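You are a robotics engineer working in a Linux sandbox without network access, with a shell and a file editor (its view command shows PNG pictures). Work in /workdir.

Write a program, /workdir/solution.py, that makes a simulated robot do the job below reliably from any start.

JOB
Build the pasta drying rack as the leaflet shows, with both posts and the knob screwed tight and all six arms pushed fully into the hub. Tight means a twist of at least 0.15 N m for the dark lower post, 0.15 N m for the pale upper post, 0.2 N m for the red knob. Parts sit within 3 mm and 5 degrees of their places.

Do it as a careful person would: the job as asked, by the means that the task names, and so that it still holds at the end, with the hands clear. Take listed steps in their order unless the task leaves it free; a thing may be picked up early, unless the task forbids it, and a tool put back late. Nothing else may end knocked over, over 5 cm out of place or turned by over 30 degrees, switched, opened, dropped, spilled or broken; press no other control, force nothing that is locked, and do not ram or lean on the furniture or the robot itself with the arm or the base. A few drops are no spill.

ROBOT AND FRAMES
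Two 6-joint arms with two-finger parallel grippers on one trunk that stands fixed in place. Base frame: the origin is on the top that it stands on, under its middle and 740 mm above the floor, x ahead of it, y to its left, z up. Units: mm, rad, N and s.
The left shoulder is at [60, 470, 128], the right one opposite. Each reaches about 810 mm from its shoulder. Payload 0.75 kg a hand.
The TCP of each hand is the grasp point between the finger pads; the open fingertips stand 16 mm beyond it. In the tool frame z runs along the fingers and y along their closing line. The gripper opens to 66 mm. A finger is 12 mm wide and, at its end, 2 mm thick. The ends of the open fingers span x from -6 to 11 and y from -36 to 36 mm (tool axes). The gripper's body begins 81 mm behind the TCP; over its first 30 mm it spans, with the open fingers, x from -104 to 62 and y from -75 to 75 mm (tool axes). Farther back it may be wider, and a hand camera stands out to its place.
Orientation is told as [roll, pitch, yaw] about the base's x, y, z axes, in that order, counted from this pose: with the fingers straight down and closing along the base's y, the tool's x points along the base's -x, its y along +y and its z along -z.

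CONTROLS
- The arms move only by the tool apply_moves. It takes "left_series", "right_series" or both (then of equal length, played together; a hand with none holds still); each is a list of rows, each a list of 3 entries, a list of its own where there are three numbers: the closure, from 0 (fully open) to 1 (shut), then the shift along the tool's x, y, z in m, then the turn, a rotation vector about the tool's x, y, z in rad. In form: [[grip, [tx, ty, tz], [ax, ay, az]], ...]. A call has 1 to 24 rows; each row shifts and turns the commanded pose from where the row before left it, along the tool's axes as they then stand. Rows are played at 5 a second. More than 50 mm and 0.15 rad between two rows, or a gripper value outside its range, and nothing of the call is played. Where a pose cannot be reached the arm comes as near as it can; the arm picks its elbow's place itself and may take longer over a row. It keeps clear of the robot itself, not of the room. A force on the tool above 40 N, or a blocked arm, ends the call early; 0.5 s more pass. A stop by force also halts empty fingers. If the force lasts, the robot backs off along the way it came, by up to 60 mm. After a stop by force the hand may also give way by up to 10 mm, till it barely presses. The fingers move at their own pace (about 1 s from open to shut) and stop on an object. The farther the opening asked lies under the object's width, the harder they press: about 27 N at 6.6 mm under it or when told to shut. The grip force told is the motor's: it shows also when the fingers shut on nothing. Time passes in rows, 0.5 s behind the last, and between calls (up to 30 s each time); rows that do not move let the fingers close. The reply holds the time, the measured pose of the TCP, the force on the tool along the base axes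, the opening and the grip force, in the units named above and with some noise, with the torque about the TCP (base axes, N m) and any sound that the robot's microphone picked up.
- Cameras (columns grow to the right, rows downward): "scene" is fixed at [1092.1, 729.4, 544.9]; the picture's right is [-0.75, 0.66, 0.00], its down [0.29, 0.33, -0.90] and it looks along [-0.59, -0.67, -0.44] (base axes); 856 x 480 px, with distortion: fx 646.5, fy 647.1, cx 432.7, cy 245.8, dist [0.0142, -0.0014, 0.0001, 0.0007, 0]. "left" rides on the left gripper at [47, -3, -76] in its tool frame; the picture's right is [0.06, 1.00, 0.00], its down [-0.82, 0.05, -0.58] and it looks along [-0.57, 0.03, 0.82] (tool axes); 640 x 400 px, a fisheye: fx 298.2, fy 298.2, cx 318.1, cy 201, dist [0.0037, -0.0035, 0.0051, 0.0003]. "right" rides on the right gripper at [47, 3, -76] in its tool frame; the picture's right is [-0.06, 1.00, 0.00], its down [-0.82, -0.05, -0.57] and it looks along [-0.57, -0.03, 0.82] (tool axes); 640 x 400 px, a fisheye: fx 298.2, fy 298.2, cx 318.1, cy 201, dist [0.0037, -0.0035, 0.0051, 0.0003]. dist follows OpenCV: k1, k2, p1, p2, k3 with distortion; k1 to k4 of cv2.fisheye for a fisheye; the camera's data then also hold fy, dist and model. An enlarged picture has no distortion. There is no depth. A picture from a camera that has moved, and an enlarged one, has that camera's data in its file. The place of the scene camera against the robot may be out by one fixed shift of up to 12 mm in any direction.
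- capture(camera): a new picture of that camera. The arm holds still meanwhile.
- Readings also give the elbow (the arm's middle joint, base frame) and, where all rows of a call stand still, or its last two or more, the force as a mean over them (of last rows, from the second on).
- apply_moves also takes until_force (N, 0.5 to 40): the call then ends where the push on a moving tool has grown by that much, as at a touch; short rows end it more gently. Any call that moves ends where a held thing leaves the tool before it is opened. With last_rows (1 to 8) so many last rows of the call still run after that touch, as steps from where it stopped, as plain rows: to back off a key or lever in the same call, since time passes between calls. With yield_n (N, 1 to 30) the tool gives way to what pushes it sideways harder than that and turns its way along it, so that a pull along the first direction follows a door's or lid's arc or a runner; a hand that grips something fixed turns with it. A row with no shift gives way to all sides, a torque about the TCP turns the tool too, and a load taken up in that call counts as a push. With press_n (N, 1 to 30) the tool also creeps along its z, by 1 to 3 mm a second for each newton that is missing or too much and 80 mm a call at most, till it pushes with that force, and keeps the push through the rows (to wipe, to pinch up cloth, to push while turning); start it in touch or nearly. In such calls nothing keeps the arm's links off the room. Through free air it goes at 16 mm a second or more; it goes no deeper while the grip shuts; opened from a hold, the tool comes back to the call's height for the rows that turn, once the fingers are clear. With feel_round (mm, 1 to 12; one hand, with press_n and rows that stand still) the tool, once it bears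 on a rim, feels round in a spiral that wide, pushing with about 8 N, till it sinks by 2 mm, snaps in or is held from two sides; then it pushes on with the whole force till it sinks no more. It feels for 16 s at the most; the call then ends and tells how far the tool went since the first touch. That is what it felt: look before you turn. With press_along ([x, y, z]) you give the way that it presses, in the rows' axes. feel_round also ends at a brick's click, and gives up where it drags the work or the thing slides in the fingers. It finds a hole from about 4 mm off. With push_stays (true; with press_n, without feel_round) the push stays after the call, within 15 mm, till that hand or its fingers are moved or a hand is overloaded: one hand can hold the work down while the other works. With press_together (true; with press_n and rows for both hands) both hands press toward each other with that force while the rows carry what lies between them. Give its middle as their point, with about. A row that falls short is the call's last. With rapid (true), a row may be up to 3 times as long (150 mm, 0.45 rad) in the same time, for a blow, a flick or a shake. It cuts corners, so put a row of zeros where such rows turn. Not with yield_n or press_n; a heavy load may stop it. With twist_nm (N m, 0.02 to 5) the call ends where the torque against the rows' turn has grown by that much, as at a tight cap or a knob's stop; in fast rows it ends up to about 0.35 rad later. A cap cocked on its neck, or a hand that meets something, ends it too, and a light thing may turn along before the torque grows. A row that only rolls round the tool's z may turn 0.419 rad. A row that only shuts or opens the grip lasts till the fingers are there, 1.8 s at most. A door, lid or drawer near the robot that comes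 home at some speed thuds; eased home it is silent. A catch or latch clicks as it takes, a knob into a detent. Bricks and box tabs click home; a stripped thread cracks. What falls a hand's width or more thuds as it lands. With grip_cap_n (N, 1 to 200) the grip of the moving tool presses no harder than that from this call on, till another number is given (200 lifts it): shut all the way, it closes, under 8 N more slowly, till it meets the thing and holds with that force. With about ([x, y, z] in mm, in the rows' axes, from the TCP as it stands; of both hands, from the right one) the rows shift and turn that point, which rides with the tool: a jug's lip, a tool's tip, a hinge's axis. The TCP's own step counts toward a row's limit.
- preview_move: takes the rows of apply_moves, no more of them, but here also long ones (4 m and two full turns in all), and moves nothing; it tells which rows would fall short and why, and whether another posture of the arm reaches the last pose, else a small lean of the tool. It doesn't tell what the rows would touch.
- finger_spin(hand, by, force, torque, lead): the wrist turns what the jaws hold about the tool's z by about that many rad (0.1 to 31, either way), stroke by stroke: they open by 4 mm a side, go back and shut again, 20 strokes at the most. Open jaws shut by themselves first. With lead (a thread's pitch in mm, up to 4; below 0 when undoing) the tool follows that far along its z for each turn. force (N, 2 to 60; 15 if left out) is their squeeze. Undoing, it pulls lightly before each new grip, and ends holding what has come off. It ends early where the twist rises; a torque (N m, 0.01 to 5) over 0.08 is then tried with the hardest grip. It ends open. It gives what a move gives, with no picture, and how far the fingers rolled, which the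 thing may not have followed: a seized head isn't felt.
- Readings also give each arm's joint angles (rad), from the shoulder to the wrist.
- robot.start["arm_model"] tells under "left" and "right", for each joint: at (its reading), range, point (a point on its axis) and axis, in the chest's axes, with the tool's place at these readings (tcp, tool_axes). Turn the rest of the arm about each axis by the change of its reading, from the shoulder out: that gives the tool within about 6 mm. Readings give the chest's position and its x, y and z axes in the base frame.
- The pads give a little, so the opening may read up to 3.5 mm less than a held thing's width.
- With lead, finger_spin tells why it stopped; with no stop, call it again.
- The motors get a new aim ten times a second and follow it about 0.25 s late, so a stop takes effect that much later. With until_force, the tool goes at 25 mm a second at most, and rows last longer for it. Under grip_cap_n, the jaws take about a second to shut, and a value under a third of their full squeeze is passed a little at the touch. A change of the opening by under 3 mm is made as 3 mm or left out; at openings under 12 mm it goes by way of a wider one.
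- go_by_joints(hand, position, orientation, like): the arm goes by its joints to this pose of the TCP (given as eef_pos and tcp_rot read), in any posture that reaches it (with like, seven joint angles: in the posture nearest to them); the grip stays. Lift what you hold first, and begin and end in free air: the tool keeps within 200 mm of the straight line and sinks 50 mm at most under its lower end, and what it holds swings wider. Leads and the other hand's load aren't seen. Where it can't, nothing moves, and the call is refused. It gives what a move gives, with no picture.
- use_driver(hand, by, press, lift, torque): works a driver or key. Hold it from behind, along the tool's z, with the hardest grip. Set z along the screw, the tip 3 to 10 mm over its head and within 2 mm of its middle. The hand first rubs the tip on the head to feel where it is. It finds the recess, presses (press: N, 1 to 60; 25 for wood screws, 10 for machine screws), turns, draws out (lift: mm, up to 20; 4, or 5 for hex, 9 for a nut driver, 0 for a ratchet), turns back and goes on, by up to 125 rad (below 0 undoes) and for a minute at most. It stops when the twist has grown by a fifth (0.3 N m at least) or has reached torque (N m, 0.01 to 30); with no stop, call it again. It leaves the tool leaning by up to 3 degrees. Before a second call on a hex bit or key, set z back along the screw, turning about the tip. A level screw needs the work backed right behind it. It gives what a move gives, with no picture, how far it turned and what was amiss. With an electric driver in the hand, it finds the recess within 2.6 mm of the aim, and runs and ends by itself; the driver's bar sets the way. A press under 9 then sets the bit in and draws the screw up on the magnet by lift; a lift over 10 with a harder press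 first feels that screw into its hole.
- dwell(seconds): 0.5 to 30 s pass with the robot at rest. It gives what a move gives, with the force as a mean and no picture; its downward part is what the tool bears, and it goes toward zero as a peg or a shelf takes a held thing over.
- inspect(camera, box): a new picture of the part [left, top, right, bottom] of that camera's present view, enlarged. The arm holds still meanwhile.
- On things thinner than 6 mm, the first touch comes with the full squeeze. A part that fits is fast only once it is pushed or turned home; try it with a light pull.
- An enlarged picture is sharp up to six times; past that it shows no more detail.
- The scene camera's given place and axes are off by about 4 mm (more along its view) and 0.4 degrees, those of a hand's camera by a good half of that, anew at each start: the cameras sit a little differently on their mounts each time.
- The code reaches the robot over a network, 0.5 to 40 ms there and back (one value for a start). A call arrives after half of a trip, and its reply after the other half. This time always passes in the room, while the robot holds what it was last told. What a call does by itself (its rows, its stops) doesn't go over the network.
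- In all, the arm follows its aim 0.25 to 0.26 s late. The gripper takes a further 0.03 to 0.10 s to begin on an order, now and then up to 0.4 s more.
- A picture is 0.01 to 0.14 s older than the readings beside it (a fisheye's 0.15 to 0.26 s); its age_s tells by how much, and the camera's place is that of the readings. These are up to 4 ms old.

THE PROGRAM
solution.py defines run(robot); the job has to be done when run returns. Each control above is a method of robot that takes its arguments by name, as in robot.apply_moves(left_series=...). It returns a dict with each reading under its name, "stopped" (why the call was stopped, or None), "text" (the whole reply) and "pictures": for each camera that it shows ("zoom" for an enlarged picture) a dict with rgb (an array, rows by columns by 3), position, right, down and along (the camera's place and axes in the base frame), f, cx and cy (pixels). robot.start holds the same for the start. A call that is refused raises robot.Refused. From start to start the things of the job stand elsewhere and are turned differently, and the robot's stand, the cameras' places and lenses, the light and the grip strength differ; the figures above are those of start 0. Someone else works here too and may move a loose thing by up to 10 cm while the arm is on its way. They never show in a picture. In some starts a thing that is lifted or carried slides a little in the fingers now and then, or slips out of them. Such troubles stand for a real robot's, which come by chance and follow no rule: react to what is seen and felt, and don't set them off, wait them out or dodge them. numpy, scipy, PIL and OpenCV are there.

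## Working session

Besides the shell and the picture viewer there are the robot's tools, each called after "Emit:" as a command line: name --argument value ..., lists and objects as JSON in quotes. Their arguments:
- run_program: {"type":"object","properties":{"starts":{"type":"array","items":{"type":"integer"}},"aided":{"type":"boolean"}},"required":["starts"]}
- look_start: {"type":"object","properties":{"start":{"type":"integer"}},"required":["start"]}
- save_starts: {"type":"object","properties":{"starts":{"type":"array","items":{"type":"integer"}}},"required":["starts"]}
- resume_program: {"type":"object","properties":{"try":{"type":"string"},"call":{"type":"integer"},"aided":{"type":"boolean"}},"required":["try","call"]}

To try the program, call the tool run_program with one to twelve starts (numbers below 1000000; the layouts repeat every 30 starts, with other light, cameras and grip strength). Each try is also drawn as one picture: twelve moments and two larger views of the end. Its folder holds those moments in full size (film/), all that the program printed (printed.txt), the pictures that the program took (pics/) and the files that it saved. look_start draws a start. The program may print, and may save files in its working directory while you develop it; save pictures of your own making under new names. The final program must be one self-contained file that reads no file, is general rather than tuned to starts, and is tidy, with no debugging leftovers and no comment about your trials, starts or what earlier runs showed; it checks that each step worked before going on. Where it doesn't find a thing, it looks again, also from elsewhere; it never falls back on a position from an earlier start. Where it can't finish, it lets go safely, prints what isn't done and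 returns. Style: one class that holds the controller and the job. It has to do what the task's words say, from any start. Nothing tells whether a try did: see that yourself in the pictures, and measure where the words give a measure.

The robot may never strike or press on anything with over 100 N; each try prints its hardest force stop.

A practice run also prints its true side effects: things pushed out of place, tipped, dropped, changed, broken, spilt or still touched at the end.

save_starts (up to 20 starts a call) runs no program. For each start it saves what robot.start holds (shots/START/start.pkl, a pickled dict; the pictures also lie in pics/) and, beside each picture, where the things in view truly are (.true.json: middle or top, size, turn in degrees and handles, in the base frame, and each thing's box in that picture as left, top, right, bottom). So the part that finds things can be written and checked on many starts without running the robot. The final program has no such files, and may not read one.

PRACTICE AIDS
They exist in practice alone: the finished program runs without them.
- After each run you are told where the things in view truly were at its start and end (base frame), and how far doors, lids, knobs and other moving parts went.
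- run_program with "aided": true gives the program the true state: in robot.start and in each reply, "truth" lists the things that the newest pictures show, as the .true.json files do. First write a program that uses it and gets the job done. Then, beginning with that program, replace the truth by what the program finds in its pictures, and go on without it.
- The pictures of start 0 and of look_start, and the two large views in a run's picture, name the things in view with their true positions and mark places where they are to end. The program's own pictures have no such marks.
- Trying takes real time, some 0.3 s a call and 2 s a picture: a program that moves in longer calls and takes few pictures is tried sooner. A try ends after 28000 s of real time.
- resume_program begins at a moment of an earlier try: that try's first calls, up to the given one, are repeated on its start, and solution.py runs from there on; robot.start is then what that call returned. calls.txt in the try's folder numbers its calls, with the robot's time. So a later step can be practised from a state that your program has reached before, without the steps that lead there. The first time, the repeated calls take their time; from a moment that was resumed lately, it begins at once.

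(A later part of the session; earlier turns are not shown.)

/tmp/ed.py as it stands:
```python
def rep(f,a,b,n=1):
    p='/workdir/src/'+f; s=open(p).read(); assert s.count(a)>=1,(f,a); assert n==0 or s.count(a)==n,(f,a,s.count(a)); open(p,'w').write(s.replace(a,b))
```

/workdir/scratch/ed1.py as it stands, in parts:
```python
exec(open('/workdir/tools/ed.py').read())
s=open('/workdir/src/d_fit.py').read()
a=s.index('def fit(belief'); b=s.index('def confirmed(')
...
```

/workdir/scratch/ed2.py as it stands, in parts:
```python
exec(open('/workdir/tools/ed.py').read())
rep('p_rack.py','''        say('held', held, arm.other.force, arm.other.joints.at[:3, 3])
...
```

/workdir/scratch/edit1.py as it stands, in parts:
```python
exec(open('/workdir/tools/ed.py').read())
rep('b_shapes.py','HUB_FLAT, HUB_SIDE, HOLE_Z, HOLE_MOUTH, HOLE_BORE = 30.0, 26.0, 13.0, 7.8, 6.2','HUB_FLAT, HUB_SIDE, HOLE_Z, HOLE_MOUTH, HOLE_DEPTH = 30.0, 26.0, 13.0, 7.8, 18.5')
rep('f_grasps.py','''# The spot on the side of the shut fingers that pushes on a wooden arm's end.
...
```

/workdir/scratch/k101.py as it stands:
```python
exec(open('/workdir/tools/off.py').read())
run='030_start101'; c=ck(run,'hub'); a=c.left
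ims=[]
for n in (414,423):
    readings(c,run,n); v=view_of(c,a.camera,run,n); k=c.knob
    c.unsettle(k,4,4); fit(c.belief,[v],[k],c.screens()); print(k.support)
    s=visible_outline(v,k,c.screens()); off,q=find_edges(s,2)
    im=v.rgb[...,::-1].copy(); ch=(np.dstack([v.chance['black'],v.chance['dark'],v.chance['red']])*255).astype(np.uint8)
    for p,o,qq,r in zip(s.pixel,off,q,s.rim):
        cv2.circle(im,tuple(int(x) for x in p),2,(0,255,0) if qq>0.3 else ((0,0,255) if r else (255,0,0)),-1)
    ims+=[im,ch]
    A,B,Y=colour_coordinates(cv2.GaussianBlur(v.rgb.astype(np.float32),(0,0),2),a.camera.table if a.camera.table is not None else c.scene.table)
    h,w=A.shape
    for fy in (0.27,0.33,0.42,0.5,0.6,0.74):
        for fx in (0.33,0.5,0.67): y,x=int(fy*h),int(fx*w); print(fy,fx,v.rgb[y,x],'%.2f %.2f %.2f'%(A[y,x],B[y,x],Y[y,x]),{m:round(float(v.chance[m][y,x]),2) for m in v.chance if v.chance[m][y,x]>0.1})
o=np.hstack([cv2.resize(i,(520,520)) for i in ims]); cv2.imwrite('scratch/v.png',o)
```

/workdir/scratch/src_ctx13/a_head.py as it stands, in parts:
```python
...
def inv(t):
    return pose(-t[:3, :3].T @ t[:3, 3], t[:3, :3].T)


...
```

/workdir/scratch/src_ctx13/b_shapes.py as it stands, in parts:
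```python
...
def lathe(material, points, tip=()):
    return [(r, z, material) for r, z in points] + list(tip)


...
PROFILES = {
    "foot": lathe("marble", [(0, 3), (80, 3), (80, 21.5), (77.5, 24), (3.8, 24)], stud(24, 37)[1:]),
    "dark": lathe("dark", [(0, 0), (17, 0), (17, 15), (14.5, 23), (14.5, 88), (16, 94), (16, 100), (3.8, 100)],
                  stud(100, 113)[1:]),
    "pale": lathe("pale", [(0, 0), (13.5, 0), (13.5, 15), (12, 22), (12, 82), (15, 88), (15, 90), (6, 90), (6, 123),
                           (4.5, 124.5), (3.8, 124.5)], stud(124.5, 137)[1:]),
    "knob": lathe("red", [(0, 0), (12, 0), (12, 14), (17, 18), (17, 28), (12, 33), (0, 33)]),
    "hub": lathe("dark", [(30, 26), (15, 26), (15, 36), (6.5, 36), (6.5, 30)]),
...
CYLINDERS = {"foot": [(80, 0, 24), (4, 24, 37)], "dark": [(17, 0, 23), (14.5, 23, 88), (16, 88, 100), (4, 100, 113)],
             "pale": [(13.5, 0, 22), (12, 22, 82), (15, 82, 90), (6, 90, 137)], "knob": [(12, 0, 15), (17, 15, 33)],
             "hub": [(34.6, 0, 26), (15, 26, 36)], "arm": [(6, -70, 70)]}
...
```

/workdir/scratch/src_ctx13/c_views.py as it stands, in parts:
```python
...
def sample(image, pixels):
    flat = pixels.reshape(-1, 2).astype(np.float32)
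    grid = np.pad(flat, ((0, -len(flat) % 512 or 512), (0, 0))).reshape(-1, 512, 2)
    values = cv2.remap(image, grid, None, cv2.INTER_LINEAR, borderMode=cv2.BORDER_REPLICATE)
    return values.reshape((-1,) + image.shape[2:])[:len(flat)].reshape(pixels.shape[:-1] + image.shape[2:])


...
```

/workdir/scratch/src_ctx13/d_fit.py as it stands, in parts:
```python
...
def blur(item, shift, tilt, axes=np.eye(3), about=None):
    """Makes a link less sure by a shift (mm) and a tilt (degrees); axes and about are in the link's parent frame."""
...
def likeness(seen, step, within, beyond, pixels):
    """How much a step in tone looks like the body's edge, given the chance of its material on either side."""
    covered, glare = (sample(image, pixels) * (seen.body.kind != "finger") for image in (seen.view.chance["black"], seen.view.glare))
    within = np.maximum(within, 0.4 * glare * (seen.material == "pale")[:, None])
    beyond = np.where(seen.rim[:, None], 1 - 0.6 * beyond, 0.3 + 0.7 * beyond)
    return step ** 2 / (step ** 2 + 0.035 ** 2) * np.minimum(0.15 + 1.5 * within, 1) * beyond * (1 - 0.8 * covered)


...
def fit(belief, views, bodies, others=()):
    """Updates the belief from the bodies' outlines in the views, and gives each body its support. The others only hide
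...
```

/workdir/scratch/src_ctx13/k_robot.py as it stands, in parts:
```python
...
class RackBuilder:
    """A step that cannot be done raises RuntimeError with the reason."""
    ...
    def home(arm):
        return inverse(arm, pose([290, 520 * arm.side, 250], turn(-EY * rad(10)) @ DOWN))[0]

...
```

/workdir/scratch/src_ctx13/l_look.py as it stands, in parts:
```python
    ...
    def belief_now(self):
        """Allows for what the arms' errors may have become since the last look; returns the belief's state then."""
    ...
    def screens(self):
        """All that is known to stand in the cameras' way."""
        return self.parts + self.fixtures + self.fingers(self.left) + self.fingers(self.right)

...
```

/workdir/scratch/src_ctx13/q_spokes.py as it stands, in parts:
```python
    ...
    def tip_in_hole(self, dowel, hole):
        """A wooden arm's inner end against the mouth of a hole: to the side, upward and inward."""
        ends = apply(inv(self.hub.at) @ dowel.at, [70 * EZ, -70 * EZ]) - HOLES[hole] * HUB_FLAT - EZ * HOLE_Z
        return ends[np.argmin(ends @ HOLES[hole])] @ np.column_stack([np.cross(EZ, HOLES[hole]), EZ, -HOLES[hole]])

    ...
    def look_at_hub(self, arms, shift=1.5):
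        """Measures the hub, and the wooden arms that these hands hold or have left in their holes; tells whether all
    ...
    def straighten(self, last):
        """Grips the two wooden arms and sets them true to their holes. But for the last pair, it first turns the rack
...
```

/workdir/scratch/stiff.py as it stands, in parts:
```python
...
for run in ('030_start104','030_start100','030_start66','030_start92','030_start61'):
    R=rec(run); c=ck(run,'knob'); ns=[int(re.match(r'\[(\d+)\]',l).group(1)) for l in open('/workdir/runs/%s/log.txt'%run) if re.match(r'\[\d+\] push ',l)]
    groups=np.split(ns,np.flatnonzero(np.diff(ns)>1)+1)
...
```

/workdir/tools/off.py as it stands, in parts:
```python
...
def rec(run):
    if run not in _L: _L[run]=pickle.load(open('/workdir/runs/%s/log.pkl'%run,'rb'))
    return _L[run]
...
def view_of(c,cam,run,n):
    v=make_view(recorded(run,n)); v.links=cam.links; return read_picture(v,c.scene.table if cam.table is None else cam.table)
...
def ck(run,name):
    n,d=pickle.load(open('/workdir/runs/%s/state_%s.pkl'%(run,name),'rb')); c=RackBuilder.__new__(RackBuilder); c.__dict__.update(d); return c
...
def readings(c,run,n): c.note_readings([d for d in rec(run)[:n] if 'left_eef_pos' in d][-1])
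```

```bash
cd /workdir; cat > scratch/kprof.py <<'E'
exec(open('/workdir/tools/off.py').read())
import re,copy
variants={'old':[(12,14),(17,18),(17,28),(12,33)],'new':[(12,13),(17,16),(17,28),(12,33)],'n2':[(12,12),(17,16),(17,28),(12,33)],'n3':[(12,12),(17,17),(17,28),(12,33)],'n4':[(12,13),(17,16),(17,29),(12,33)],'n5':[(12,13),(17,15),(17,28),(12,33)]}
tot={k:np.zeros(2) for k in variants}
for run in ['030_start%d'%n for n in (106,109,38,100,92,61,66,104,107)]:
    L=open('runs/%s/log.txt'%run).read().split('\n')
    i=[k for k,l in enumerate(L) if 'CHECKPOINT knob' in l][0]
    n=[int(re.match(r'\[(\d+)\]',l).group(1)) for l in L[:i] if '] gap' in l][-1]
    R=rec(run); cams=[R[n-2]['kw']['camera'],R[n-1]['kw']['camera']]
    out=[]
    for name,pts in variants.items():
        PROFILES['knob']=lathe('red',[(0,0),(12,0)]+pts+[(0,33)])
        c=ck(run,'knob'); readings(c,run,n); cam={'left':c.left.camera,'right':c.right.camera,'scene':c.scene}
        for a in c.arms: a.last_seen=c.home(a)
        V=[view_of(c,cam[k],run,m) for k,m in zip(cams,(n-1,n))]
        blur(c.foot.links[0],(1.5,1.5,.05),(.03,.03,0)); blur(c.knob.links[-1],(.1,.1,1),(.1,.1,0)); c.belief_now()
        fit(c.belief,V,c.rack[-3:],c.screens()); tot[name]+=c.knob.support.sum(0)
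        out.append('%s %s %.2f'%(name,c.knob.support.astype(int).tolist(),(inv(c.hub.at)@c.knob.at)[2,3]))
    print(run[9:],' | '.join(out).replace(', ','/'))
print({k:round(v[0]/v[1],3) for k,v in tot.items()})
E
time python3 scratch/kprof.py
```

```text
106 old [[135/190]/[119/137]] 36.12 | new [[150/194]/[130/143]] 36.09 | n2 [[152/195]/[128/142]] 36.09 | n3 [[143/189]/[119/134]] 36.12 | n4 [[146/205]/[104/131]] 35.65 | n5 [[139/195]/[121/139]] 36.14
109 old [[188/221]/[62/72]] 36.21 | new [[205/230]/[64/72]] 36.19 | n2 [[205/231]/[64/72]] 36.20 | n3 [[188/219]/[62/72]] 36.19 | n4 [[175/210]/[61/68]] 36.19 | n5 [[191/231]/[57/73]] 36.21
38 old [[184/223]/[106/141]] 35.94 | new [[196/228]/[114/144]] 35.98 | n2 [[196/228]/[108/142]] 35.97 | n3 [[180/222]/[101/132]] 35.97 | n4 [[167/208]/[81/114]] 35.19 | n5 [[193/221]/[102/142]] 35.97
100 old [[148/198]/[158/177]] 36.12 | new [[149/195]/[167/185]] 36.11 | n2 [[149/195]/[168/186]] 36.11 | n3 [[143/196]/[158/177]] 36.13 | n4 [[138/189]/[152/175]] 36.12 | n5 [[136/196]/[157/180]] 36.13
92 old [[141/200]/[103/130]] 36.22 | new [[174/215]/[122/145]] 36.20 | n2 [[172/213]/[120/143]] 36.20 | n3 [[143/204]/[111/131]] 36.20 | n4 [[140/191]/[108/133]] 36.21 | n5 [[142/199]/[105/137]] 36.22
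61 old [[197/224]/[121/151]] 36.26 | new [[214/228]/[147/170]] 36.24 | n2 [[211/226]/[145/167]] 36.25 | n3 [[196/224]/[129/153]] 36.27 | n4 [[190/220]/[113/147]] 36.24 | n5 [[197/227]/[123/158]] 36.29
66 old [[123/176]/[118/135]] 36.24 | new [[140/180]/[135/148]] 36.22 | n2 [[139/182]/[133/146]] 36.23 | n3 [[133/176]/[125/139]] 36.23 | n4 [[124/170]/[119/139]] 36.20 | n5 [[125/180]/[123/143]] 36.25
104 old [[142/176]/[72/80]] 36.21 | new [[165/192]/[74/87]] 36.18 | n2 [[166/194]/[79/87]] 36.18 | n3 [[151/177]/[74/82]] 36.21 | n4 [[144/178]/[79/84]] 36.20 | n5 [[159/193]/[76/84]] 36.22
107 old [[151/231]/[115/129]] 36.13 | new [[189/247]/[117/133]] 36.12 | n2 [[192/251]/[117/132]] 36.12 | n3 [[152/235]/[108/123]] 36.13 | n4 [[136/212]/[104/123]] 36.10 | n5 [[152/238]/[106/129]] 36.14
{'old': np.float64(0.797), 'new': np.float64(0.846), 'n2': np.float64(0.844), 'n3': np.float64(0.809), 'n4': np.float64(0.787), 'n5': np.float64(0.784)}
real	0m46.207s
user	1m22.850s
sys	0m0.321s
```

```bash
cd /workdir; python3 - <<'E'
exec(open('/workdir/tools/ed.py').read())
rep('b_shapes.py','(12, 14), (17, 18), (17, 28)','(12, 12.5), (17, 16), (17, 28)')
rep('b_shapes.py','"knob": [(12, 0, 15), (17, 15, 33)]','"knob": [(12, 0, 14), (17, 14, 33)]')
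E
grep -n "TROUBLE\|knob" runs/030_start101/log.txt | sed -n '1,400p' | grep -v "look.* of" | tail -42 | cut -c1-170; python3 scratch/k101.py | grep '^\[\['
```

```text
516:[854]   look 0.1s knob+[[139/148]][ 0.  0. -0.] tool 0.3 0.0
517:[854] grasp knob ('left', np.float64(1.6), np.int64(34), np.float64(58.0), 35, array([16.19, -0.  , 18.84]), array([-0.58,  0.  , -0.82]))
518:[856]   look 0.2s knob-[[196/386]][0. 0. 0.] tool 0.0 0.0
519:[858]   look 0.2s knob+[[74/111]/[131/144]][ 0.1  0.  -0. ] tool 0.4 0.0
520:[858]   look 0.1s knob+[[74/111]][ 0.  0. -0.] tool 0.1 0.0
521:[864]   look 0.2s knob-[[193/390]][0. 0. 0.] tool 0.1 0.0
522:[866]   look 0.2s knob+[[72/136]/[81/88]][-0.2  0.1  0. ] tool 0.8 0.0
523:[866]   look 0.1s knob-[[74/135]][0. 0. 0.] tool 0.0 0.0
524:[868]   look 0.1s knob+[[130/142]][ 0. -0. -0.] tool 0.4 0.0
525:[868] grasp knob ('left', np.float64(1.6), np.int64(34), np.float64(58.0), 35, array([16.19, -0.  , 18.84]), array([-0.58,  0.  , -0.82]))
526:[870]   look 0.2s knob-[[207/390]][0. 0. 0.] tool 0.0 0.0
527:[872]   look 0.2s knob+[[72/106]/[130/143]][ 0.1 -0.1 -0. ] tool 0.6 0.0
528:[872]   look 0.1s knob+[[69/104]][ 0.  0. -0.] tool 0.1 0.0
529:[880]   look 0.2s knob-[[177/369]][0. 0. 0.] tool 0.1 0.0
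530:[882]   look 0.2s knob+[[72/133]/[81/88]][-0.1  0.1  0. ] tool 0.8 0.0
531:[882]   look 0.1s knob-[[73/133]][0. 0. 0.] tool 0.0 0.0
532:[884]   look 0.1s knob+[[136/146]][ 0.  0. -0.] tool 0.3 0.0
533:[884] grasp knob ('left', np.float64(1.6), np.int64(34), np.float64(58.0), 35, array([16.19, -0.  , 18.84]), array([-0.58,  0.  , -0.82]))
534:[886]   look 0.3s knob-[[210/389]][0. 0. 0.] tool 0.0 0.0
535:[888]   look 0.2s knob+[[69/107]/[131/143]][ 0.1 -0.  -0. ] tool 0.4 0.0
536:[888]   look 0.1s knob+[[72/108]][ 0.  0. -0.] tool 0.1 0.0
537:[894]   look 0.2s knob-[[179/373]][0. 0. 0.] tool 0.1 0.0
538:[896]   look 0.2s knob+[[75/137]/[78/85]][-0.1 -0.   0. ] tool 0.7 0.0
539:[896]   look 0.1s knob-[[75/137]][0. 0. 0.] tool 0.0 0.0
540:[898]   look 0.1s knob+[[135/147]][ 0.  0. -0.] tool 0.3 0.0
541:[898] grasp knob ('left', np.float64(1.6), np.int64(34), np.float64(58.0), 35, array([16.19, -0.  , 18.84]), array([-0.58,  0.  , -0.82]))
542:[900]   look 0.2s knob-[[221/390]][0. 0. 0.] tool 0.0 0.0
543:[902]   look 0.2s knob+[[72/107]/[135/146]][ 0.  -0.1  0. ] tool 0.2 0.0
544:[902]   look 0.1s knob+[[72/106]][ 0. -0.  0.] tool 0.0 0.0
545:[908]   look 0.2s knob-[[178/371]][0. 0. 0.] tool 0.0 0.0
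546:[910]   look 0.2s knob+[[70/134]/[82/89]][-0.  0.  0.] tool 0.5 0.0
547:[910]   look 0.1s knob-[[71/135]][0. 0. 0.] tool 0.0 0.0
548:[912]   look 0.1s knob+[[137/146]][ 0.1 -0.1 -0. ] tool 0.2 0.0
549:[912] grasp knob ('left', np.float64(1.6), np.int64(34), np.float64(58.0), 35, array([16.19, -0.  , 18.84]), array([-0.58,  0.  , -0.82]))
550:[914]   look 0.1s knob-[[187/373]][0. 0. 0.] tool 0.0 0.0
551:[916]   look 0.2s knob+[[66/106]/[128/143]][ 0.1  0.2 -0. ] tool 0.5 0.0
552:[916]   look 0.1s knob+[[67/106]][ 0.  0. -0.] tool 0.1 0.0
553:[920]   look 0.1s knob-[[181/376]][0. 0. 0.] tool 0.1 0.0
554:[922]   look 0.2s knob+[[73/138]/[80/87]][-0.1 -0.   0. ] tool 1.0 0.0
555:[922]   look 0.1s knob-[[72/137]][0. 0. 0.] tool 0.0 0.0
556:[923] TROUBLE add_to_rack the knob cannot be picked up 
557:[928] END hub ([394.0, -2.0, 232.0], -140.0, 0) |  low [] yaws [178.0, -42.0, 77.0, -140.0, -15.0] rel [140.0, 119.0, 143.0, 125.0] knob-pale -92.00
[[242. 393.]]
[[224. 380.]]
```

```bash
cd /workdir; python3 - <<'E'
exec(open('/workdir/tools/ed.py').read())
rep('d_fit.py','''    covered, glare = (sample(image, pixels) * (seen.body.kind != "finger") for image in (seen.view.chance["black"], seen.view.glare))
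    within = np.maximum(within, 0.4 * glare * (seen.material == "pale")[:, None])
''','''    covered = sample(seen.view.chance["black"], pixels) * (seen.body.kind != "finger")
    for material, gleam in (("pale", seen.view.glare), ("red", seen.view.chance["dark"])):
        within = np.maximum(within, 0.4 * sample(gleam, pixels) * (seen.material == material)[:, None])
''')
E
python3 scratch/k101.py | grep '^\[\['; sed -i "s/^variants=.*/variants={'new':[(12,12.5),(17,16),(17,28),(12,33)]}/" scratch/kprof.py; python3 scratch/kprof.py
```

```text
[[374. 409.]]
[[325. 387.]]
106 new [[163/196]/[140/146]] 36.10
109 new [[231/231]/[75/75]] 36.19
38 new [[221/228]/[129/146]] 35.99
100 new [[158/197]/[186/189]] 36.11
92 new [[175/207]/[136/143]] 36.21
61 new [[230/231]/[167/169]] 36.25
66 new [[153/186]/[151/152]] 36.23
104 new [[193/194]/[87/88]] 36.14
107 new [[193/241]/[127/134]] 36.12
{'new': np.float64(0.925)}
```

View /workdir/scratch/v.png

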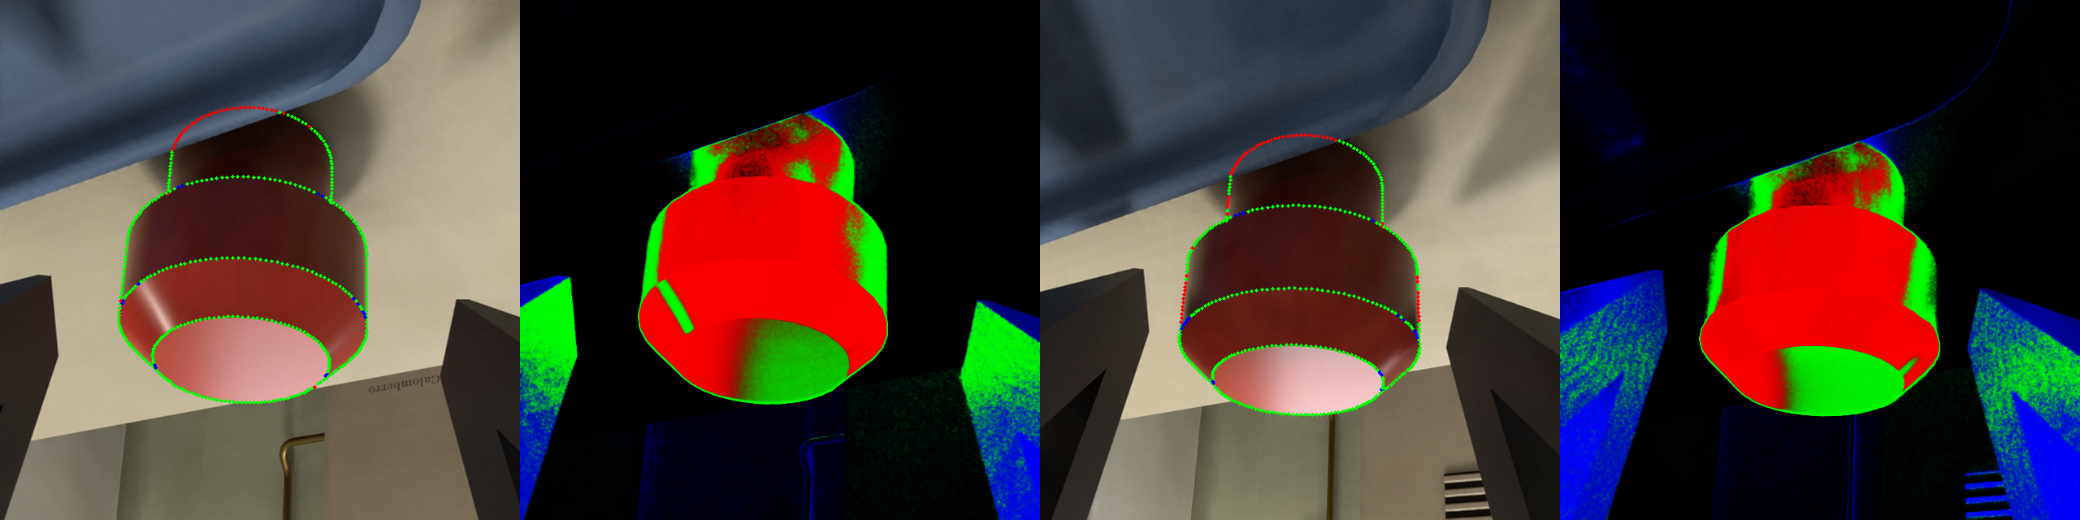

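```bash
cd /workdir; grep -n -E "straighten|let go|PAIR|TROUBLE|pushed" runs/030_start104/log.txt runs/030_start67/log.txt | cut -d: -f3- | cut -c1-250; cat src/e_arm.py
```

```text
[525] PAIR 0 96.05 yaws [26.0, 123.0, 138.0, 155.0, -78.0] rel [97.0, 15.0, 17.0, 127.0] knob-pale 144.00
[669] pushed hub [427.9 -27.3 214.9] yaw 96.3 depth [17.9 18.3] off80 [-2.2  0.4] [ 1.8 -0.3] |F| [7, 5]
[686] straighten hub [432.9 -29.2 214.9] yaw 44.4 depth [18.4 18.4] off80 [-3.3 -2.3] [-3.1 -0.1] |F| [8, 5]
[690] straighten hub [433.1 -28.9 215.1] yaw 44.8 depth [18.5 18.4] off80 [-2.2 -3. ] [-2.8 -0.3] |F| [20, 12]
[694] straighten hub [433.3 -28.9 215.3] yaw 45.4 depth [18.4 18.4] off80 [-1.1 -2.9] [-2.5 -0.3] |F| [18, 8]
[698] straighten hub [433.7 -29.1 215.4] yaw 45.8 depth [18.5 18.4] off80 [-0.5 -2.1] [-2.3 -0.5] |F| [8, 9]
[702] straighten hub [433.9 -29.4 215.6] yaw 46.0 depth [18.5 18.4] off80 [-0.5 -1.7] [-1.6 -0.4] |F| [14, 13]
[706] straighten hub [434.1 -29.4 215.7] yaw 46.0 depth [18.5 18.4] off80 [-0.1 -1.3] [-1.2 -0.3] |F| [13, 6]
[714] let go hub [433.6 -29.4 215.4] yaw 45.5 depth [18.5 18.5] off80 [ 1.  -0.7] [-0.   0.5] |F| [9, 7]
[719] PAIR DONE 0 hub ([432.0, -32.0, 232.0], 105.0, 0) | az46 r82.0 lat1.4 z227 yaw1 t11 | az-135 r82.0 lat-0.0 z228 yaw0 t12 low []
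[720] PAIR 1 105.50 yaws [-25.0, 72.0, 87.0, 105.0, -128.0] rel [97.0, 15.0, 18.0, 127.0] knob-pale 145.00
[870] pushed hub [432.9 -28.9 215. ] yaw 105.3 depth [12.9 18.7] off80 [-3.3  0.4] [ 0.7 -0.9] |F| [4, 6]
[905] pushed hub [433.6 -28.5 214.9] yaw 104.6 depth [15.4 18.4] off80 [-1.6 -1.7] [ 0.4 -2.1] |F| [4, 3]
[935] pushed hub [433.9 -28.1 214.9] yaw 104.5 depth [17.1 18.4] off80 [-1.7 -0.9] [ 1.3 -1.8] |F| [3, 4]
[953] straighten hub [433.9 -30.  215.1] yaw 45.2 depth [18.4 18.5] off80 [-5.  -0.6] [-3.5 -1.1] |F| [9, 5]
[957] straighten hub [433.8 -30.  215.2] yaw 45.4 depth [18.5 18.4] off80 [-1.4 -1.2] [-3.3 -1.2] |F| [8, 4]
[961] straighten hub [434.1 -30.6 215.3] yaw 45.4 depth [18.5 18.4] off80 [-0.2 -1.8] [-3.2 -1.1] |F| [2, 10]
[965] straighten hub [434.1 -30.8 215.5] yaw 45.6 depth [18.5 18.4] off80 [-0.4 -0.8] [-2.2 -1.1] |F| [16, 17]
[969] straighten hub [434.2 -31.3 215.5] yaw 45.6 depth [18.4 18.4] off80 [ 0.1 -0.8] [-1.7 -0.3] |F| [2, 7]
[973] straighten hub [434.4 -31.5 215.4] yaw 45.4 depth [18.4 18.4] off80 [ 0.4 -0.5] [-1.1 -0.2] |F| [3, 6]
[981] let go hub [433.9 -31.  215.1] yaw 44.9 depth [18.4 18.4] off80 [ 0.4 -1.7] [ 0.1 -0. ] |F| [12, 8]
[986] PAIR DONE 1 hub ([433.0, -32.0, 232.0], 44.0, 0) | az-15 r81.7 lat1.6 z226 yaw1 t11 | az165 r81.7 lat1.6 z227 yaw0 t12 | az44 r89.1 lat0.1 z226 yaw1 t21 | az-135 r82.7 lat0.7 z227 yaw0 t11 low []
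[987] PAIR 2 104.90 yaws [-85.0, 12.0, 27.0, 44.0, 171.0] rel [97.0, 15.0, 17.0, 127.0] knob-pale 144.00
[1112] pushed hub [433.3 -30.  215.3] yaw 104.9 depth [18.5 18.6] off80 [-2.7  1.2] [ 0.8 -0.5] |F| [7, 2]
[1131] straighten hub [433.7 -29.9 215.1] yaw 104.8 depth [18.5 18.5] off80 [-2.   1.5] [0.3 0.3] |F| [5, 4]
[1135] straighten hub [433.5 -30.1 215. ] yaw 104.9 depth [18.5 18.5] off80 [-1.8  0.9] [0.3 0.2] |F| [9, 3]
[1139] straighten hub [433.4 -30.  215. ] yaw 104.9 depth [18.5 18.5] off80 [-1.2  0.5] [0.3 0.1] |F| [14, 2]
[1143] straighten hub [433.4 -30.2 214.9] yaw 105.0 depth [18.5 18.5] off80 [-0.2 -0.8] [0.2 0.2] |F| [4, 1]
[1147] straighten hub [433.6 -30.1 214.9] yaw 104.9 depth [18.5 18.5] off80 [0.6 1. ] [0.2 0.1] |F| [6, 1]
[1151] straighten hub [433.8 -30.1 214.9] yaw 104.9 depth [18.5 18.5] off80 [0.6 0.1] [0.3 0.1] |F| [9, 1]
[1158] let go hub [433.7 -29.8 214.8] yaw 105.0 depth [18.5 18.5] off80 [ 0.5 -0.2] [0.1 0.1] |F| [8, 12]
[1162] PAIR DONE 2 hub ([433.0, -32.0, 232.0], 44.0, 0) | az-15 r82.7 lat1.9 z225 yaw1 t11 | az164 r81.0 lat0.4 z227 yaw0 t12 | az45 r89.8 lat0.9 z225 yaw1 t21 | az-135 r81.3 lat0.7 z227 yaw0 t11 | az104 r81.5 lat0.3 z227 yaw1 t12 | az-75 r81.7 lat1.
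[536] PAIR 2 99.65 yaws [-158.0, 122.0, 97.0, 40.0, 90.0] rel [-80.0, -25.0, -57.0, 50.0] knob-pale -7.00
[660] pushed hub [389.2  10.3 214.4] yaw 99.3 depth [18.1 18.3] off80 [-2.6 -2.1] [2.2 0.4] |F| [3, 3]
[675] straighten hub [392.7   5.5 214.6] yaw 45.1 depth [18.4 18.4] off80 [-4.1 -1.1] [-4.  -1.3] |F| [6, 8]
[679] straighten hub [393.4   5.9 215. ] yaw 45.2 depth [18.5 18.5] off80 [-1.4 -0.8] [-2.  -3.4] |F| [5, 14]
[683] straighten hub [393.6   6.3 215. ] yaw 45.8 depth [18.5 18.5] off80 [-0.8 -0.6] [-1.5 -2.5] |F| [5, 10]
[687] straighten hub [393.9   6.9 215. ] yaw 45.9 depth [18.5 18.5] off80 [-0.2 -0.3] [-1.4  0.4] |F| [9, 15]
[691] straighten hub [393.7   6.8 215. ] yaw 45.8 depth [18.5 18.5] off80 [-0.  0.] [-1.   0.2] |F| [8, 6]
[695] straighten hub [393.8   6.7 215. ] yaw 45.6 depth [18.5 18.5] off80 [0.2 0.2] [-0.8  0.3] |F| [8, 10]
[703] let go hub [393.8   6.3 214.6] yaw 45.0 depth [18.5 18.5] off80 [1.  0.6] [ 0.7 -3.6] |F| [6, 7]
[703] TROUBLE straighten a wooden arm does not stand straight Traceback (most recent call last):
  File "solution.py", line 2530, in straighten
[727] straighten hub [394.    7.3 214.5] yaw 44.9 depth [18.5 18.5] off80 [1.1 0.9] [ 0.2 -3.1] |F| [4, 2]
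[731] straighten hub [393.8   7.  214.6] yaw 44.7 depth [18.5 18.5] off80 [1.1 1.5] [-0.   0.3] |F| [15, 3]
[735] straighten hub [393.9   6.8 214.6] yaw 44.9 depth [18.5 18.5] off80 [-0.2  1.7] [-0.3  0.3] |F| [8, 4]
[739] straighten hub [394.    7.1 214.5] yaw 44.9 depth [18.5 18.4] off80 [-0.6  0.2] [-0.4  0.2] |F| [5, 3]
[746] let go hub [393.9   7.1 214.4] yaw 45.1 depth [18.5 18.5] off80 [-0.8  0.2] [-0.5 -4.4] |F| [6, 4]
[746] TROUBLE straighten a wooden arm does not stand straight Traceback (most recent call last):
  File "solution.py", line 2530, in straighten
[771] straighten hub [393.9   6.9 214.5] yaw 44.9 depth [18.5 18.4] off80 [0.2 1.8] [ 0.1 -4.6] |F| [2, 2]
[775] straighten hub [393.7   7.3 214.7] yaw 44.8 depth [18.5 18.5] off80 [ 0.5 -0.5] [ 0.4 -0.3] |F| [3, 4]
[782] let go hub [393.9   7.  214.4] yaw 45.2 depth [18.5 18.4] off80 [ 0.1 -0.5] [-0.1 -5. ] |F| [9, 4]
[782] TROUBLE straighten a wooden arm does not stand straight 
[782] TROUBLE add_pair a wooden arm does not stand straight Traceback (most recent call last):
    self.persist(self.straighten, last, tries=3)
  File "solution.py", line 2530, in straighten
[908] pushed hub [400.6  13.5 214. ] yaw 47.2 depth [18.7 19. ] off80 [2.1 3.1] [-1.6  0.8] |F| [5, 2]
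[910] TROUBLE straighten the hub or a wooden arm at it is not seen where it should be Traceback (most recent call last):
  File "solution.py", line 2503, in straighten
[932] straighten hub [401.   13.5 214.1] yaw 47.1 depth [18.4 18.4] off80 [1.8 3.1] [-1.7  0.5] |F| [1, 2]
[936] straighten hub [401.1  13.6 214.1] yaw 47.0 depth [18.5 18.5] off80 [0.2 0.8] [-0.7 -0.6] |F| [7, 13]
[940] straighten hub [400.9  13.2 214. ] yaw 47.0 depth [18.5 18.5] off80 [-0.1  0.2] [-0.2  0.2] |F| [11, 6]
[947] let go hub [400.8  13.3 213.8] yaw 47.1 depth [18.5 18.5] off80 [-0.2 -0. ] [-0.2  0.5] |F| [7, 5]
[951] PAIR DONE 0 hub ([393.0, 15.0, 232.0], -13.0, 0) | az47 r82.1 lat-0.0 z227 yaw0 t10 | az-133 r82.1 lat-0.0 z228 yaw0 t17 low []
[952] PAIR 3 107.05 yaws [149.0, 70.0, 44.0, -13.0, 38.0] rel [-79.0, -26.0, -57.0, 51.0] knob-pale -6.00
[1081] pushed hub [402.5  12.8 213.9] yaw 106.2 depth [18.1 18.3] off80 [-2.7 -1.1] [1.4 0.6] |F| [3, 3]
[1099] straighten hub [405.7  10.7 214. ] yaw 43.0 depth [18.5 18.5] off80 [-3.1 -1.3] [-2.6 -1.1] |F| [15, 8]
[1103] straighten hub [405.5  10.9 214.2] yaw 44.3 depth [18.5 18.5] off80 [-3.6 -1.4] [-3.1 -1.3] |F| [17, 1]
[1107] straighten hub [405.6  11.1 214.6] yaw 44.4 depth [18.5 18.5] off80 [-1.2 -0.9] [-2.1 -1.4] |F| [12, 15]
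[1111] straighten hub [405.6  11.5 214.7] yaw 45.2 depth [18.5 18.5] off80 [-1.  -0.5] [-1.6  0.1] |F| [18, 7]
[1115] straighten hub [405.4  11.3 214.7] yaw 45.2 depth [18.5 18.5] off80 [-0.8 -0.4] [-1.2  0.1] |F| [19, 3]
[1119] straighten hub [405.4  11.4 214.8] yaw 45.2 depth [18.5 18.5] off80 [-0.5 -0.2] [-0.7 -0.3] |F| [20, 18]
[1127] let go hub [405.7  11.3 214.1] yaw 44.0 depth [18.4 18.4] off80 [ 1.1 -0.2] [ 1.1 -0.3] |F| [8, 12]
[1132] PAIR DONE 1 hub ([397.0, 13.0, 232.0], -76.0, 0) | az-16 r82.0 lat0.6 z227 yaw0 t10 | az164 r81.0 lat0.4 z228 yaw0 t17 | az45 r82.0 lat1.4 z227 yaw1 t9 | az-135 r82.0 lat1.4 z227 yaw1 t16 low []
[1133] PAIR 4 103.97 yaws [86.0, 7.0, -19.0, -76.0, -25.0] rel [-79.0, -26.0, -57.0, 51.0] knob-pale -6.00
[1263] pushed hub [406.4  11.2 213.9] yaw 104.5 depth [18.4 18.3] off80 [-1.9 -0.9] [ 1.8 -0.8] |F| [4, 4]
[1278] straighten hub [406.6  11.5 213.9] yaw 104.7 depth [18.4 18.5] off80 [-1.7 -1. ] [1.7 0.3] |F| [0, 3]
[1282] straighten hub [406.6  11.7 214. ] yaw 104.8 depth [18.4 18.5] off80 [-0.5 -0.8] [ 1. -2.] |F| [10, 15]
[1286] straighten hub [406.6  11.7 214.2] yaw 104.6 depth [18.4 18.5] off80 [ 0.1 -0.1] [ 0.3 -1.1] |F| [4, 7]
[1290] straighten hub [406.9  11.8 214.1] yaw 104.7 depth [18.5 18.5] off80 [0.4 0.6] [0.3 2. ] |F| [4, 7]
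[1294] straighten hub [406.9  11.7 214.1] yaw 104.6 depth [18.4 18.5] off80 [0.5 1.5] [0.2 1.9] |F| [3, 7]
[1298] straighten hub [406.9  11.5 214.2] yaw 104.6 depth [18.4 18.5] off80 [0.3 0.3] [-0.1  1.6] |F| [5, 4]
[1306] let go hub [407.   11.6 213.9] yaw 104.6 depth [18.5 18.4] off80 [0.4 0.1] [ 0.7 -2.4] |F| [4, 7]
[1306] TROUBLE straighten a wooden arm does not stand straight Traceback (most recent call last):
  File "solution.py", line 2530, in straighten
[1326] straighten hub [406.7  11.5 213.8] yaw 104.6 depth [18.4 18.5] off80 [0.5 0.2] [ 0.7 -1.5] |F| [1, 1]
[1330] straighten hub [406.8  11.5 214. ] yaw 104.7 depth [18.4 18.4] off80 [0.4 0.1] [ 0.4 -0.8] |F| [2, 5]
[1334] straighten hub [407.   11.6 214. ] yaw 104.7 depth [18.4 18.4] off80 [0.4 0.2] [-0.1 -0.3] |F| [1, 9]
[1341] let go hub [407.   11.3 213.7] yaw 104.6 depth [18.5 18.3] off80 [0.7 0.1] [ 1.3 -3.1] |F| [8, 8]
[1341] TROUBLE straighten a wooden arm does not stand straight Traceback (most recent call last):
  File "solution.py", line 2530, in straighten
[1363] straighten hub [406.7  11.5 213.7] yaw 104.7 depth [18.4 18.4] off80 [ 0.9 -0. ] [ 1.6 -2.9] |F| [8, 8]
[1367] straighten hub [407.   11.9 213.9] yaw 104.6 depth [18.5 18.5] off80 [ 0.7 -0.8] [0.1 0.1] |F| [7, 12]
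[1371] straighten hub [407.1  11.8 213.9] yaw 104.6 depth [18.5 18.4] off80 [ 0.5 -0.4] [-0.   0.3] |F| [4, 8]
[1378] let go hub [407.   11.5 213.6] yaw 104.7 depth [18.5 18.4] off80 [ 0.7 -0.4] [ 0.8 -3.5] |F| [8, 3]
[1378] TROUBLE straighten a wooden arm does not stand straight 
[1378] TROUBLE add_pair a wooden arm does not stand straight Traceback (most recent call last):
    self.persist(self.straighten, last, tries=3)
  File "solution.py", line 2530, in straighten
[1497] pushed hub [406.2  11.1 213.8] yaw 104.4 depth [18.4 18.5] off80 [0.4 1.4] [ 2.1 -3.1] |F| [2, 8]
[1516] straighten hub [406.3  11.3 213.7] yaw 104.4 depth [18.4 18.4] off80 [0.7 1.3] [ 2.3 -3.1] |F| [9, 3]
[1520] straighten hub [406.2  11.4 213.8] yaw 104.4 depth [18.5 18.4] off80 [ 0.3 -0.6] [ 0.1 -0.9] |F| [4, 4]
[1524] straighten hub [406.3  11.5 213.8] yaw 104.5 depth [18.5 18.4] off80 [ 0.3 -0.6] [-0.1  0.7] |F| [3, 3]
[1531] let go hub [406.4  10.9 213.5] yaw 104.5 depth [18.5 18.4] off80 [ 0.5 -0.6] [ 0.6 -1.1] |F| [4, 8]
[1535] PAIR DONE 2 hub ([398.0, 13.0, 232.0], -75.0, 0) | az-16 r82.0 lat-0.8 z226 yaw0 t10 | az164 r81.0 lat-1.1 z226 yaw0 t17 | az45 r82.0 lat0.0 z226 yaw1 t9 | az-135 r81.3 lat0.7 z226 yaw0 t16 | az104 r81.5 lat-1.1 z227 yaw0 t15 | az-75 r83.0 lat

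# ---------------------------------------------------------------- the arms' kinematics

JOINTS = [0, 1, 3, 4, 5, 6]
JOINT_ERROR, JOINT_WANDER = rad([1.0, 1.0, 1.2, 2.5, 2.5, 3.0]), rad([0.08, 0.12, 0.15, 0.2, 0.2, 0.2])


def about_y(a):
    c, s, o = np.cos(a), np.sin(a), np.zeros_like(a)
    return np.stack([c, o, s, o, o + 1, o, -s, o, c], -1).reshape(np.shape(a) + (3, 3))


def about_z(a):
    c, s, o = np.cos(a), np.sin(a), np.zeros_like(a)
    return np.stack([c, -s, o, s, c, o, o, o, o + 1], -1).reshape(np.shape(a) + (3, 3))


def make_arm(name, start):
    """Link lengths and conventions of one arm; joint angles are kept with the right arm's signs."""
    told = start["arm_model"][name]
    point, side = np.array(told["point"]), -np.sign(told["axis"][0][2])
    sign = np.array([-side, 1, 1, -side, 1, -side])
    upper = point[3] - point[1]
    return Record(name=name, side=side, sign=sign, leaflet=None, shoulder=point[1] + start["chest position"],
                  upper=norm(upper), fore=norm(point[5] - point[3]), hand=norm(told["tcp"] - point[5]),
                  lean=np.arctan2(upper @ heading(sign[0] * told["at"][0]), upper[2]) - told["at"][1],
                  limits=np.sort(np.array(told["range"])[JOINTS] * sign[:, None], axis=1))


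def skeleton(arm, q):
    """Elbow, wrist and tool pose at the joint angles q."""
    waist = about_z(q[0])
    elbow = arm.shoulder + waist @ about_y(q[1] + arm.lean)[:, 2] * arm.upper
    forearm = waist @ about_y(q[1] + q[2])
    wrist = elbow + forearm[:, 2] * arm.fore
    axes = forearm @ about_z(q[3]) @ about_y(q[4]) @ about_z(q[5])
    return elbow, wrist, pose(wrist + axes[:, 2] * arm.hand, axes)


def forward(arm, q):
    return skeleton(arm, q)[2]


def jacobian(arm, q):
    """Shift and turn of the tool (base axes) per radian of each joint."""
    elbow, wrist, tool = skeleton(arm, q)
    across = about_z(q[0])[:, 1]
    axes = np.array([EZ, across, across, unit(wrist - elbow), (tool[:3, :3] @ about_z(-q[5]))[:, 1], tool[:3, 2]])
    origins = np.array([arm.shoulder, arm.shoulder, elbow, wrist, wrist, wrist])
    return np.vstack([np.cross(axes, tool[:3, 3] - origins).T, axes.T])


def inverse(arm, tools):
    """Joint angles (elbow up, wrist bent down) for tool poses, and by how many mm the wrist could reach farther."""
    d = tools[..., :3, 3] - tools[..., :3, 2] * arm.hand - arm.shoulder
    reach = norm(d, axis=-1)
    waist = np.arctan2(d[..., 1], d[..., 0])
    at_shoulder = np.arccos(np.clip((arm.upper ** 2 + reach ** 2 - arm.fore ** 2) / (2 * arm.upper * reach), -1, 1))
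    bend = np.arccos(np.clip((reach ** 2 - arm.upper ** 2 - arm.fore ** 2) / (2 * arm.upper * arm.fore), -1, 1))
    shoulder = np.arccos(d[..., 2] / reach) - at_shoulder - arm.lean
    elbow = bend + arm.lean
    r = np.swapaxes(about_z(waist) @ about_y(shoulder + elbow), -1, -2) @ tools[..., :3, :3]
    q = np.stack([waist, shoulder, elbow, np.arctan2(r[..., 1, 2], r[..., 0, 2]), np.arccos(np.clip(r[..., 2, 2], -1, 1)),
                  np.arctan2(r[..., 2, 1], -r[..., 2, 0])], -1)
    return q, arm.upper + arm.fore - reach


# Balls that fill the arm: link (upper arm, forearm, wrist), share of its length, offset to the side, radius.
BONES = np.array([(0, s, side, 20) for s in np.linspace(0.2, 1, 11) for side in (-33, 0, 33)]
                 + [(1, s, side * np.interp(s, (0.2, 0.65), (33, 5)), 20) for s in np.linspace(0.08, 0.56, 7) for side in (-1, 0, 1)]
                 + [(1, s, 0, 31) for s in np.linspace(0.64, 1, 5)] + [(2, s, 0, 40) for s in (0.33, 0.66, 1)])
BONE_RADII = BONES[:, 3]


def bones(arm, q, tools):
    waist = about_z(q[..., 0])
    elbow = arm.shoulder + (waist @ about_y(q[..., 1] + arm.lean))[..., 2] * arm.upper
    joints = np.stack([arm.shoulder + 0 * elbow, elbow, *(tools[..., :3, 3] - tools[..., :3, 2] * d for d in (arm.hand, 120))], -2)
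    index, share = BONES[:, 0].astype(int), BONES[:, 1:2]
    return joints[..., index, :] * (1 - share) + joints[..., index + 1, :] * share + waist[..., None, :, 1] * BONES[:, 2:3]


def joints_for(arm, tools):
    """The readings at which the tool truly has these poses, and how awkward each is (infinite if out of reach)."""
    true, spare = inverse(arm, tools)
    q = true - arm.joints.errors[:6] - arm.joints.errors[6:]
    room = np.minimum(q - arm.limits[:, 0], arm.limits[:, 1] - q).min(-1)
    bend = q[..., 4]
    cost = (np.exp(-np.maximum(spare, 0) / 20) * 3 + np.exp(-np.maximum(room, 0) / 0.2) * 2 + 0.25 * q[..., 3] ** 2
            + 0.05 * q[..., 5] ** 2 + np.exp((0.25 - bend) / 0.2) * 2)
    cost = np.where((spare > 2.5) & (room > 0.05) & (bend > 0.25), cost, np.inf)
    near = np.isfinite(cost)
    if arm.leaflet is not None:
        gap = (distance(arm.leaflet, bones(arm, true[near], tools[near])) - BONE_RADII).min(-1)
        cost[near] += np.where(gap > 5, 2 * np.exp(-np.maximum(gap, 0) / 12), np.inf)
    return q, cost


def true_pose(arm, q):
    return forward(arm, q + arm.joints.errors[:6] + arm.joints.errors[6:])


def box_points(low, high, step=18.0):
    axes = [np.linspace(a, b, int(np.ceil((b - a) / step)) + 1) for a, b in zip(low, high)]
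    grid = np.stack(np.meshgrid(*axes), -1).reshape(-1, 3)
    return grid[(np.isclose(grid, low) | np.isclose(grid, high)).any(1)]


def finger_points():
    """Points over one finger, with y counted from its pad."""
    levels = [(z, *(np.interp(z, FINGER_SECTIONS[:, 0], FINGER_SECTIONS[:, k]) for k in (1, 2, 3)))
              for z in (15, 10, 4, -3, -11, -20, -30, -42, -56)]
    return np.unique(np.vstack([box_points((low, 0, z), (high, thick, z), 14.0) for z, low, high, thick in levels]), axis=0)


FINGER = finger_points()
HOUSING = np.vstack([box_points((-30, -72, -105), (30, 72, -72)), box_points((30, -20, -92), (62, 20, -66)),
                     box_points((-104, -25, -135), (-40, 25, -85))])


def arm_points(arm, q, opening):
    """Points over the arm and its hand, and the room (mm) that each needs round it."""
    q = q + arm.joints.errors[:6] + arm.joints.errors[6:]
    tool, finger = forward(arm, q), FINGER + EY * opening / 2
    points = np.vstack([apply(tool, np.vstack([finger, finger * [1, -1, 1], HOUSING])), bones(arm, q, tool)])
    return points, np.r_[np.zeros(2 * len(finger)), np.full(len(HOUSING), 7.0), BONE_RADII]
```

```bash
cd /workdir; cat > scratch/depth_hook.py <<'E'
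import copy
_pic=RackBuilder.picture; CACHE=[]; OUT=[]
def pic(self,*a,**k):
    if getattr(self,'side_views',None) is not None:
        v=self.side_views[self.side_i%len(self.side_views)]; self.side_i+=1
        if v is None: return None
        v=copy.copy(v); v.links=a[0].links; return v
    v=_pic(self,*a,**k); CACHE.append(v); return v
RackBuilder.picture=pic
_w=RackBuilder.watch_hub
def w(self,arms,shift=1.5):
    r=self.robot; self.robot=None; d=copy.deepcopy(self.__dict__); self.robot=r
    CACHE.clear(); _w(self,arms,shift)
    s=RackBuilder.__new__(RackBuilder); s.__dict__.update(d); s.side_views=CACHE[:len(arms)+1]; s.side_i=0
    for b in s.spokes.values(): b.home=False
    A=[s.left if a.name=='left' else s.right for a in arms]
    if not A: return
    ok=s.look_at_hub(A,shift)
    OUT.append(('%s%s'%('g' if arms[0].opening<20 else 'o','' if ok else '!'))+'/'.join('%.1f'%s.tip_in_hole(s.spokes[a.hole],a.hole)[2] for a in A))
RackBuilder.watch_hub=w
OVERLAY=False
try: c.straighten(len(c.spokes)==6)
except Exception as e: OUT.append(str(e)[:30])
print(RUN[9:],len(c.spokes),*OUT)
E
for r in 104 67 100 106 38 61; do for p in 2 4 6; do echo "030_start$r $p"; done; done | xargs -P 2 -L 1 sh -c 'OMP_NUM_THREADS=1 timeout 250 python3 tools/replay.py $0 99999 build 0 pair$1 "exec(open(\"/workdir/scratch/depth_hook.py\").read())" 2>&1 | tail -1 | cut -c1-200'
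```

```text
104 2 o17.8 o18.3 g18.4/17.6 g18.5/18.0 g18.0/18.0 g18.5/18.0 g18.6/17.8 g18.5/17.9 o18.1/18.0
104 4 o16.9 o18.3 g14.9/18.4 g14.3/18.1 g14.0/18.2 g12.5/18.0 g11.5/18.2 g11.0/18.0 o10.7/17.9
67 2 the hub or a wooden arm at it 
104 6 o18.2 o18.5 g18.5/18.6 g18.5/18.5 g18.4/18.5 g18.6/18.6 g18.5/18.6 g18.6/18.4 o18.4/18.6
67 4 o18.0 o18.1 g18.2/18.0 g18.2/17.8 g18.2/18.1 g18.9/17.9 g18.3/18.0 g18.5/17.9 o17.7/17.9
67 6 o18.3 o18.3 g18.1/18.3 g18.4/17.9 g18.4/17.2 o18.6/17.8
100 2 o18.6 o18.4 g17.5/17.6 g18.8/17.9 g19.1/17.9 g19.1/17.8 g19.1/17.7 g18.9/17.4 o18.0/17.7
100 4 o18.9 o16.2 g18.5/15.8 g18.3/15.7 g17.6/15.8 g18.5/15.8 g17.6/15.9 g18.3/15.6 o17.7/15.4 a wooden arm does not stand st
100 6 o18.5 o18.5 g18.3/18.5 g18.4/18.6 g18.3/18.6 g18.4/18.4 o18.5/18.9
106 2 o18.5 o18.1 g17.6/18.1 g18.7/18.1 g18.5/18.2 g18.6/18.1 g18.3/18.1 g18.5/18.2 o18.0/18.0
106 4 o18.6 o18.2 g18.6/18.0 g18.9/18.1 g18.6/18.1 g18.0/18.0 g18.2/18.2 g18.6/18.1 o17.6/17.8
106 6 o18.5 o18.4 g18.3/18.6 g18.4/18.7 o18.5/18.6
38 2 o18.4 o18.3 g17.6/17.8 g17.8/17.8 g17.9/17.9 g17.8/17.9 g17.7/18.0 o18.0/17.9
38 4 o18.6 o18.3 g17.6/18.1 g17.8/18.2 g17.9/18.1 g17.9/18.2 g17.8/18.2 g17.9/18.2 o18.1/18.1
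38 6 o18.5 o18.2 g18.4/18.1 g18.9/18.1 g18.9/18.1 o18.3/18.2
61 2 o18.4 o18.4 g17.7/18.0 g18.1/18.2 g18.3/18.3 g18.2/18.3 g18.3/18.3 g18.3/18.2 o17.8/18.1
61 4 o18.3 o18.6 g17.5/18.2 g17.9/18.3 g18.1/18.2 g18.2/18.4 g18.2/18.2 g18.2/18.2 o17.8/18.1
61 6 o18.6 o18.6 g18.2/17.6 g18.4/17.9 g18.6/17.8 g18.3/17.9 g18.6/18.1 o18.5/18.6
```

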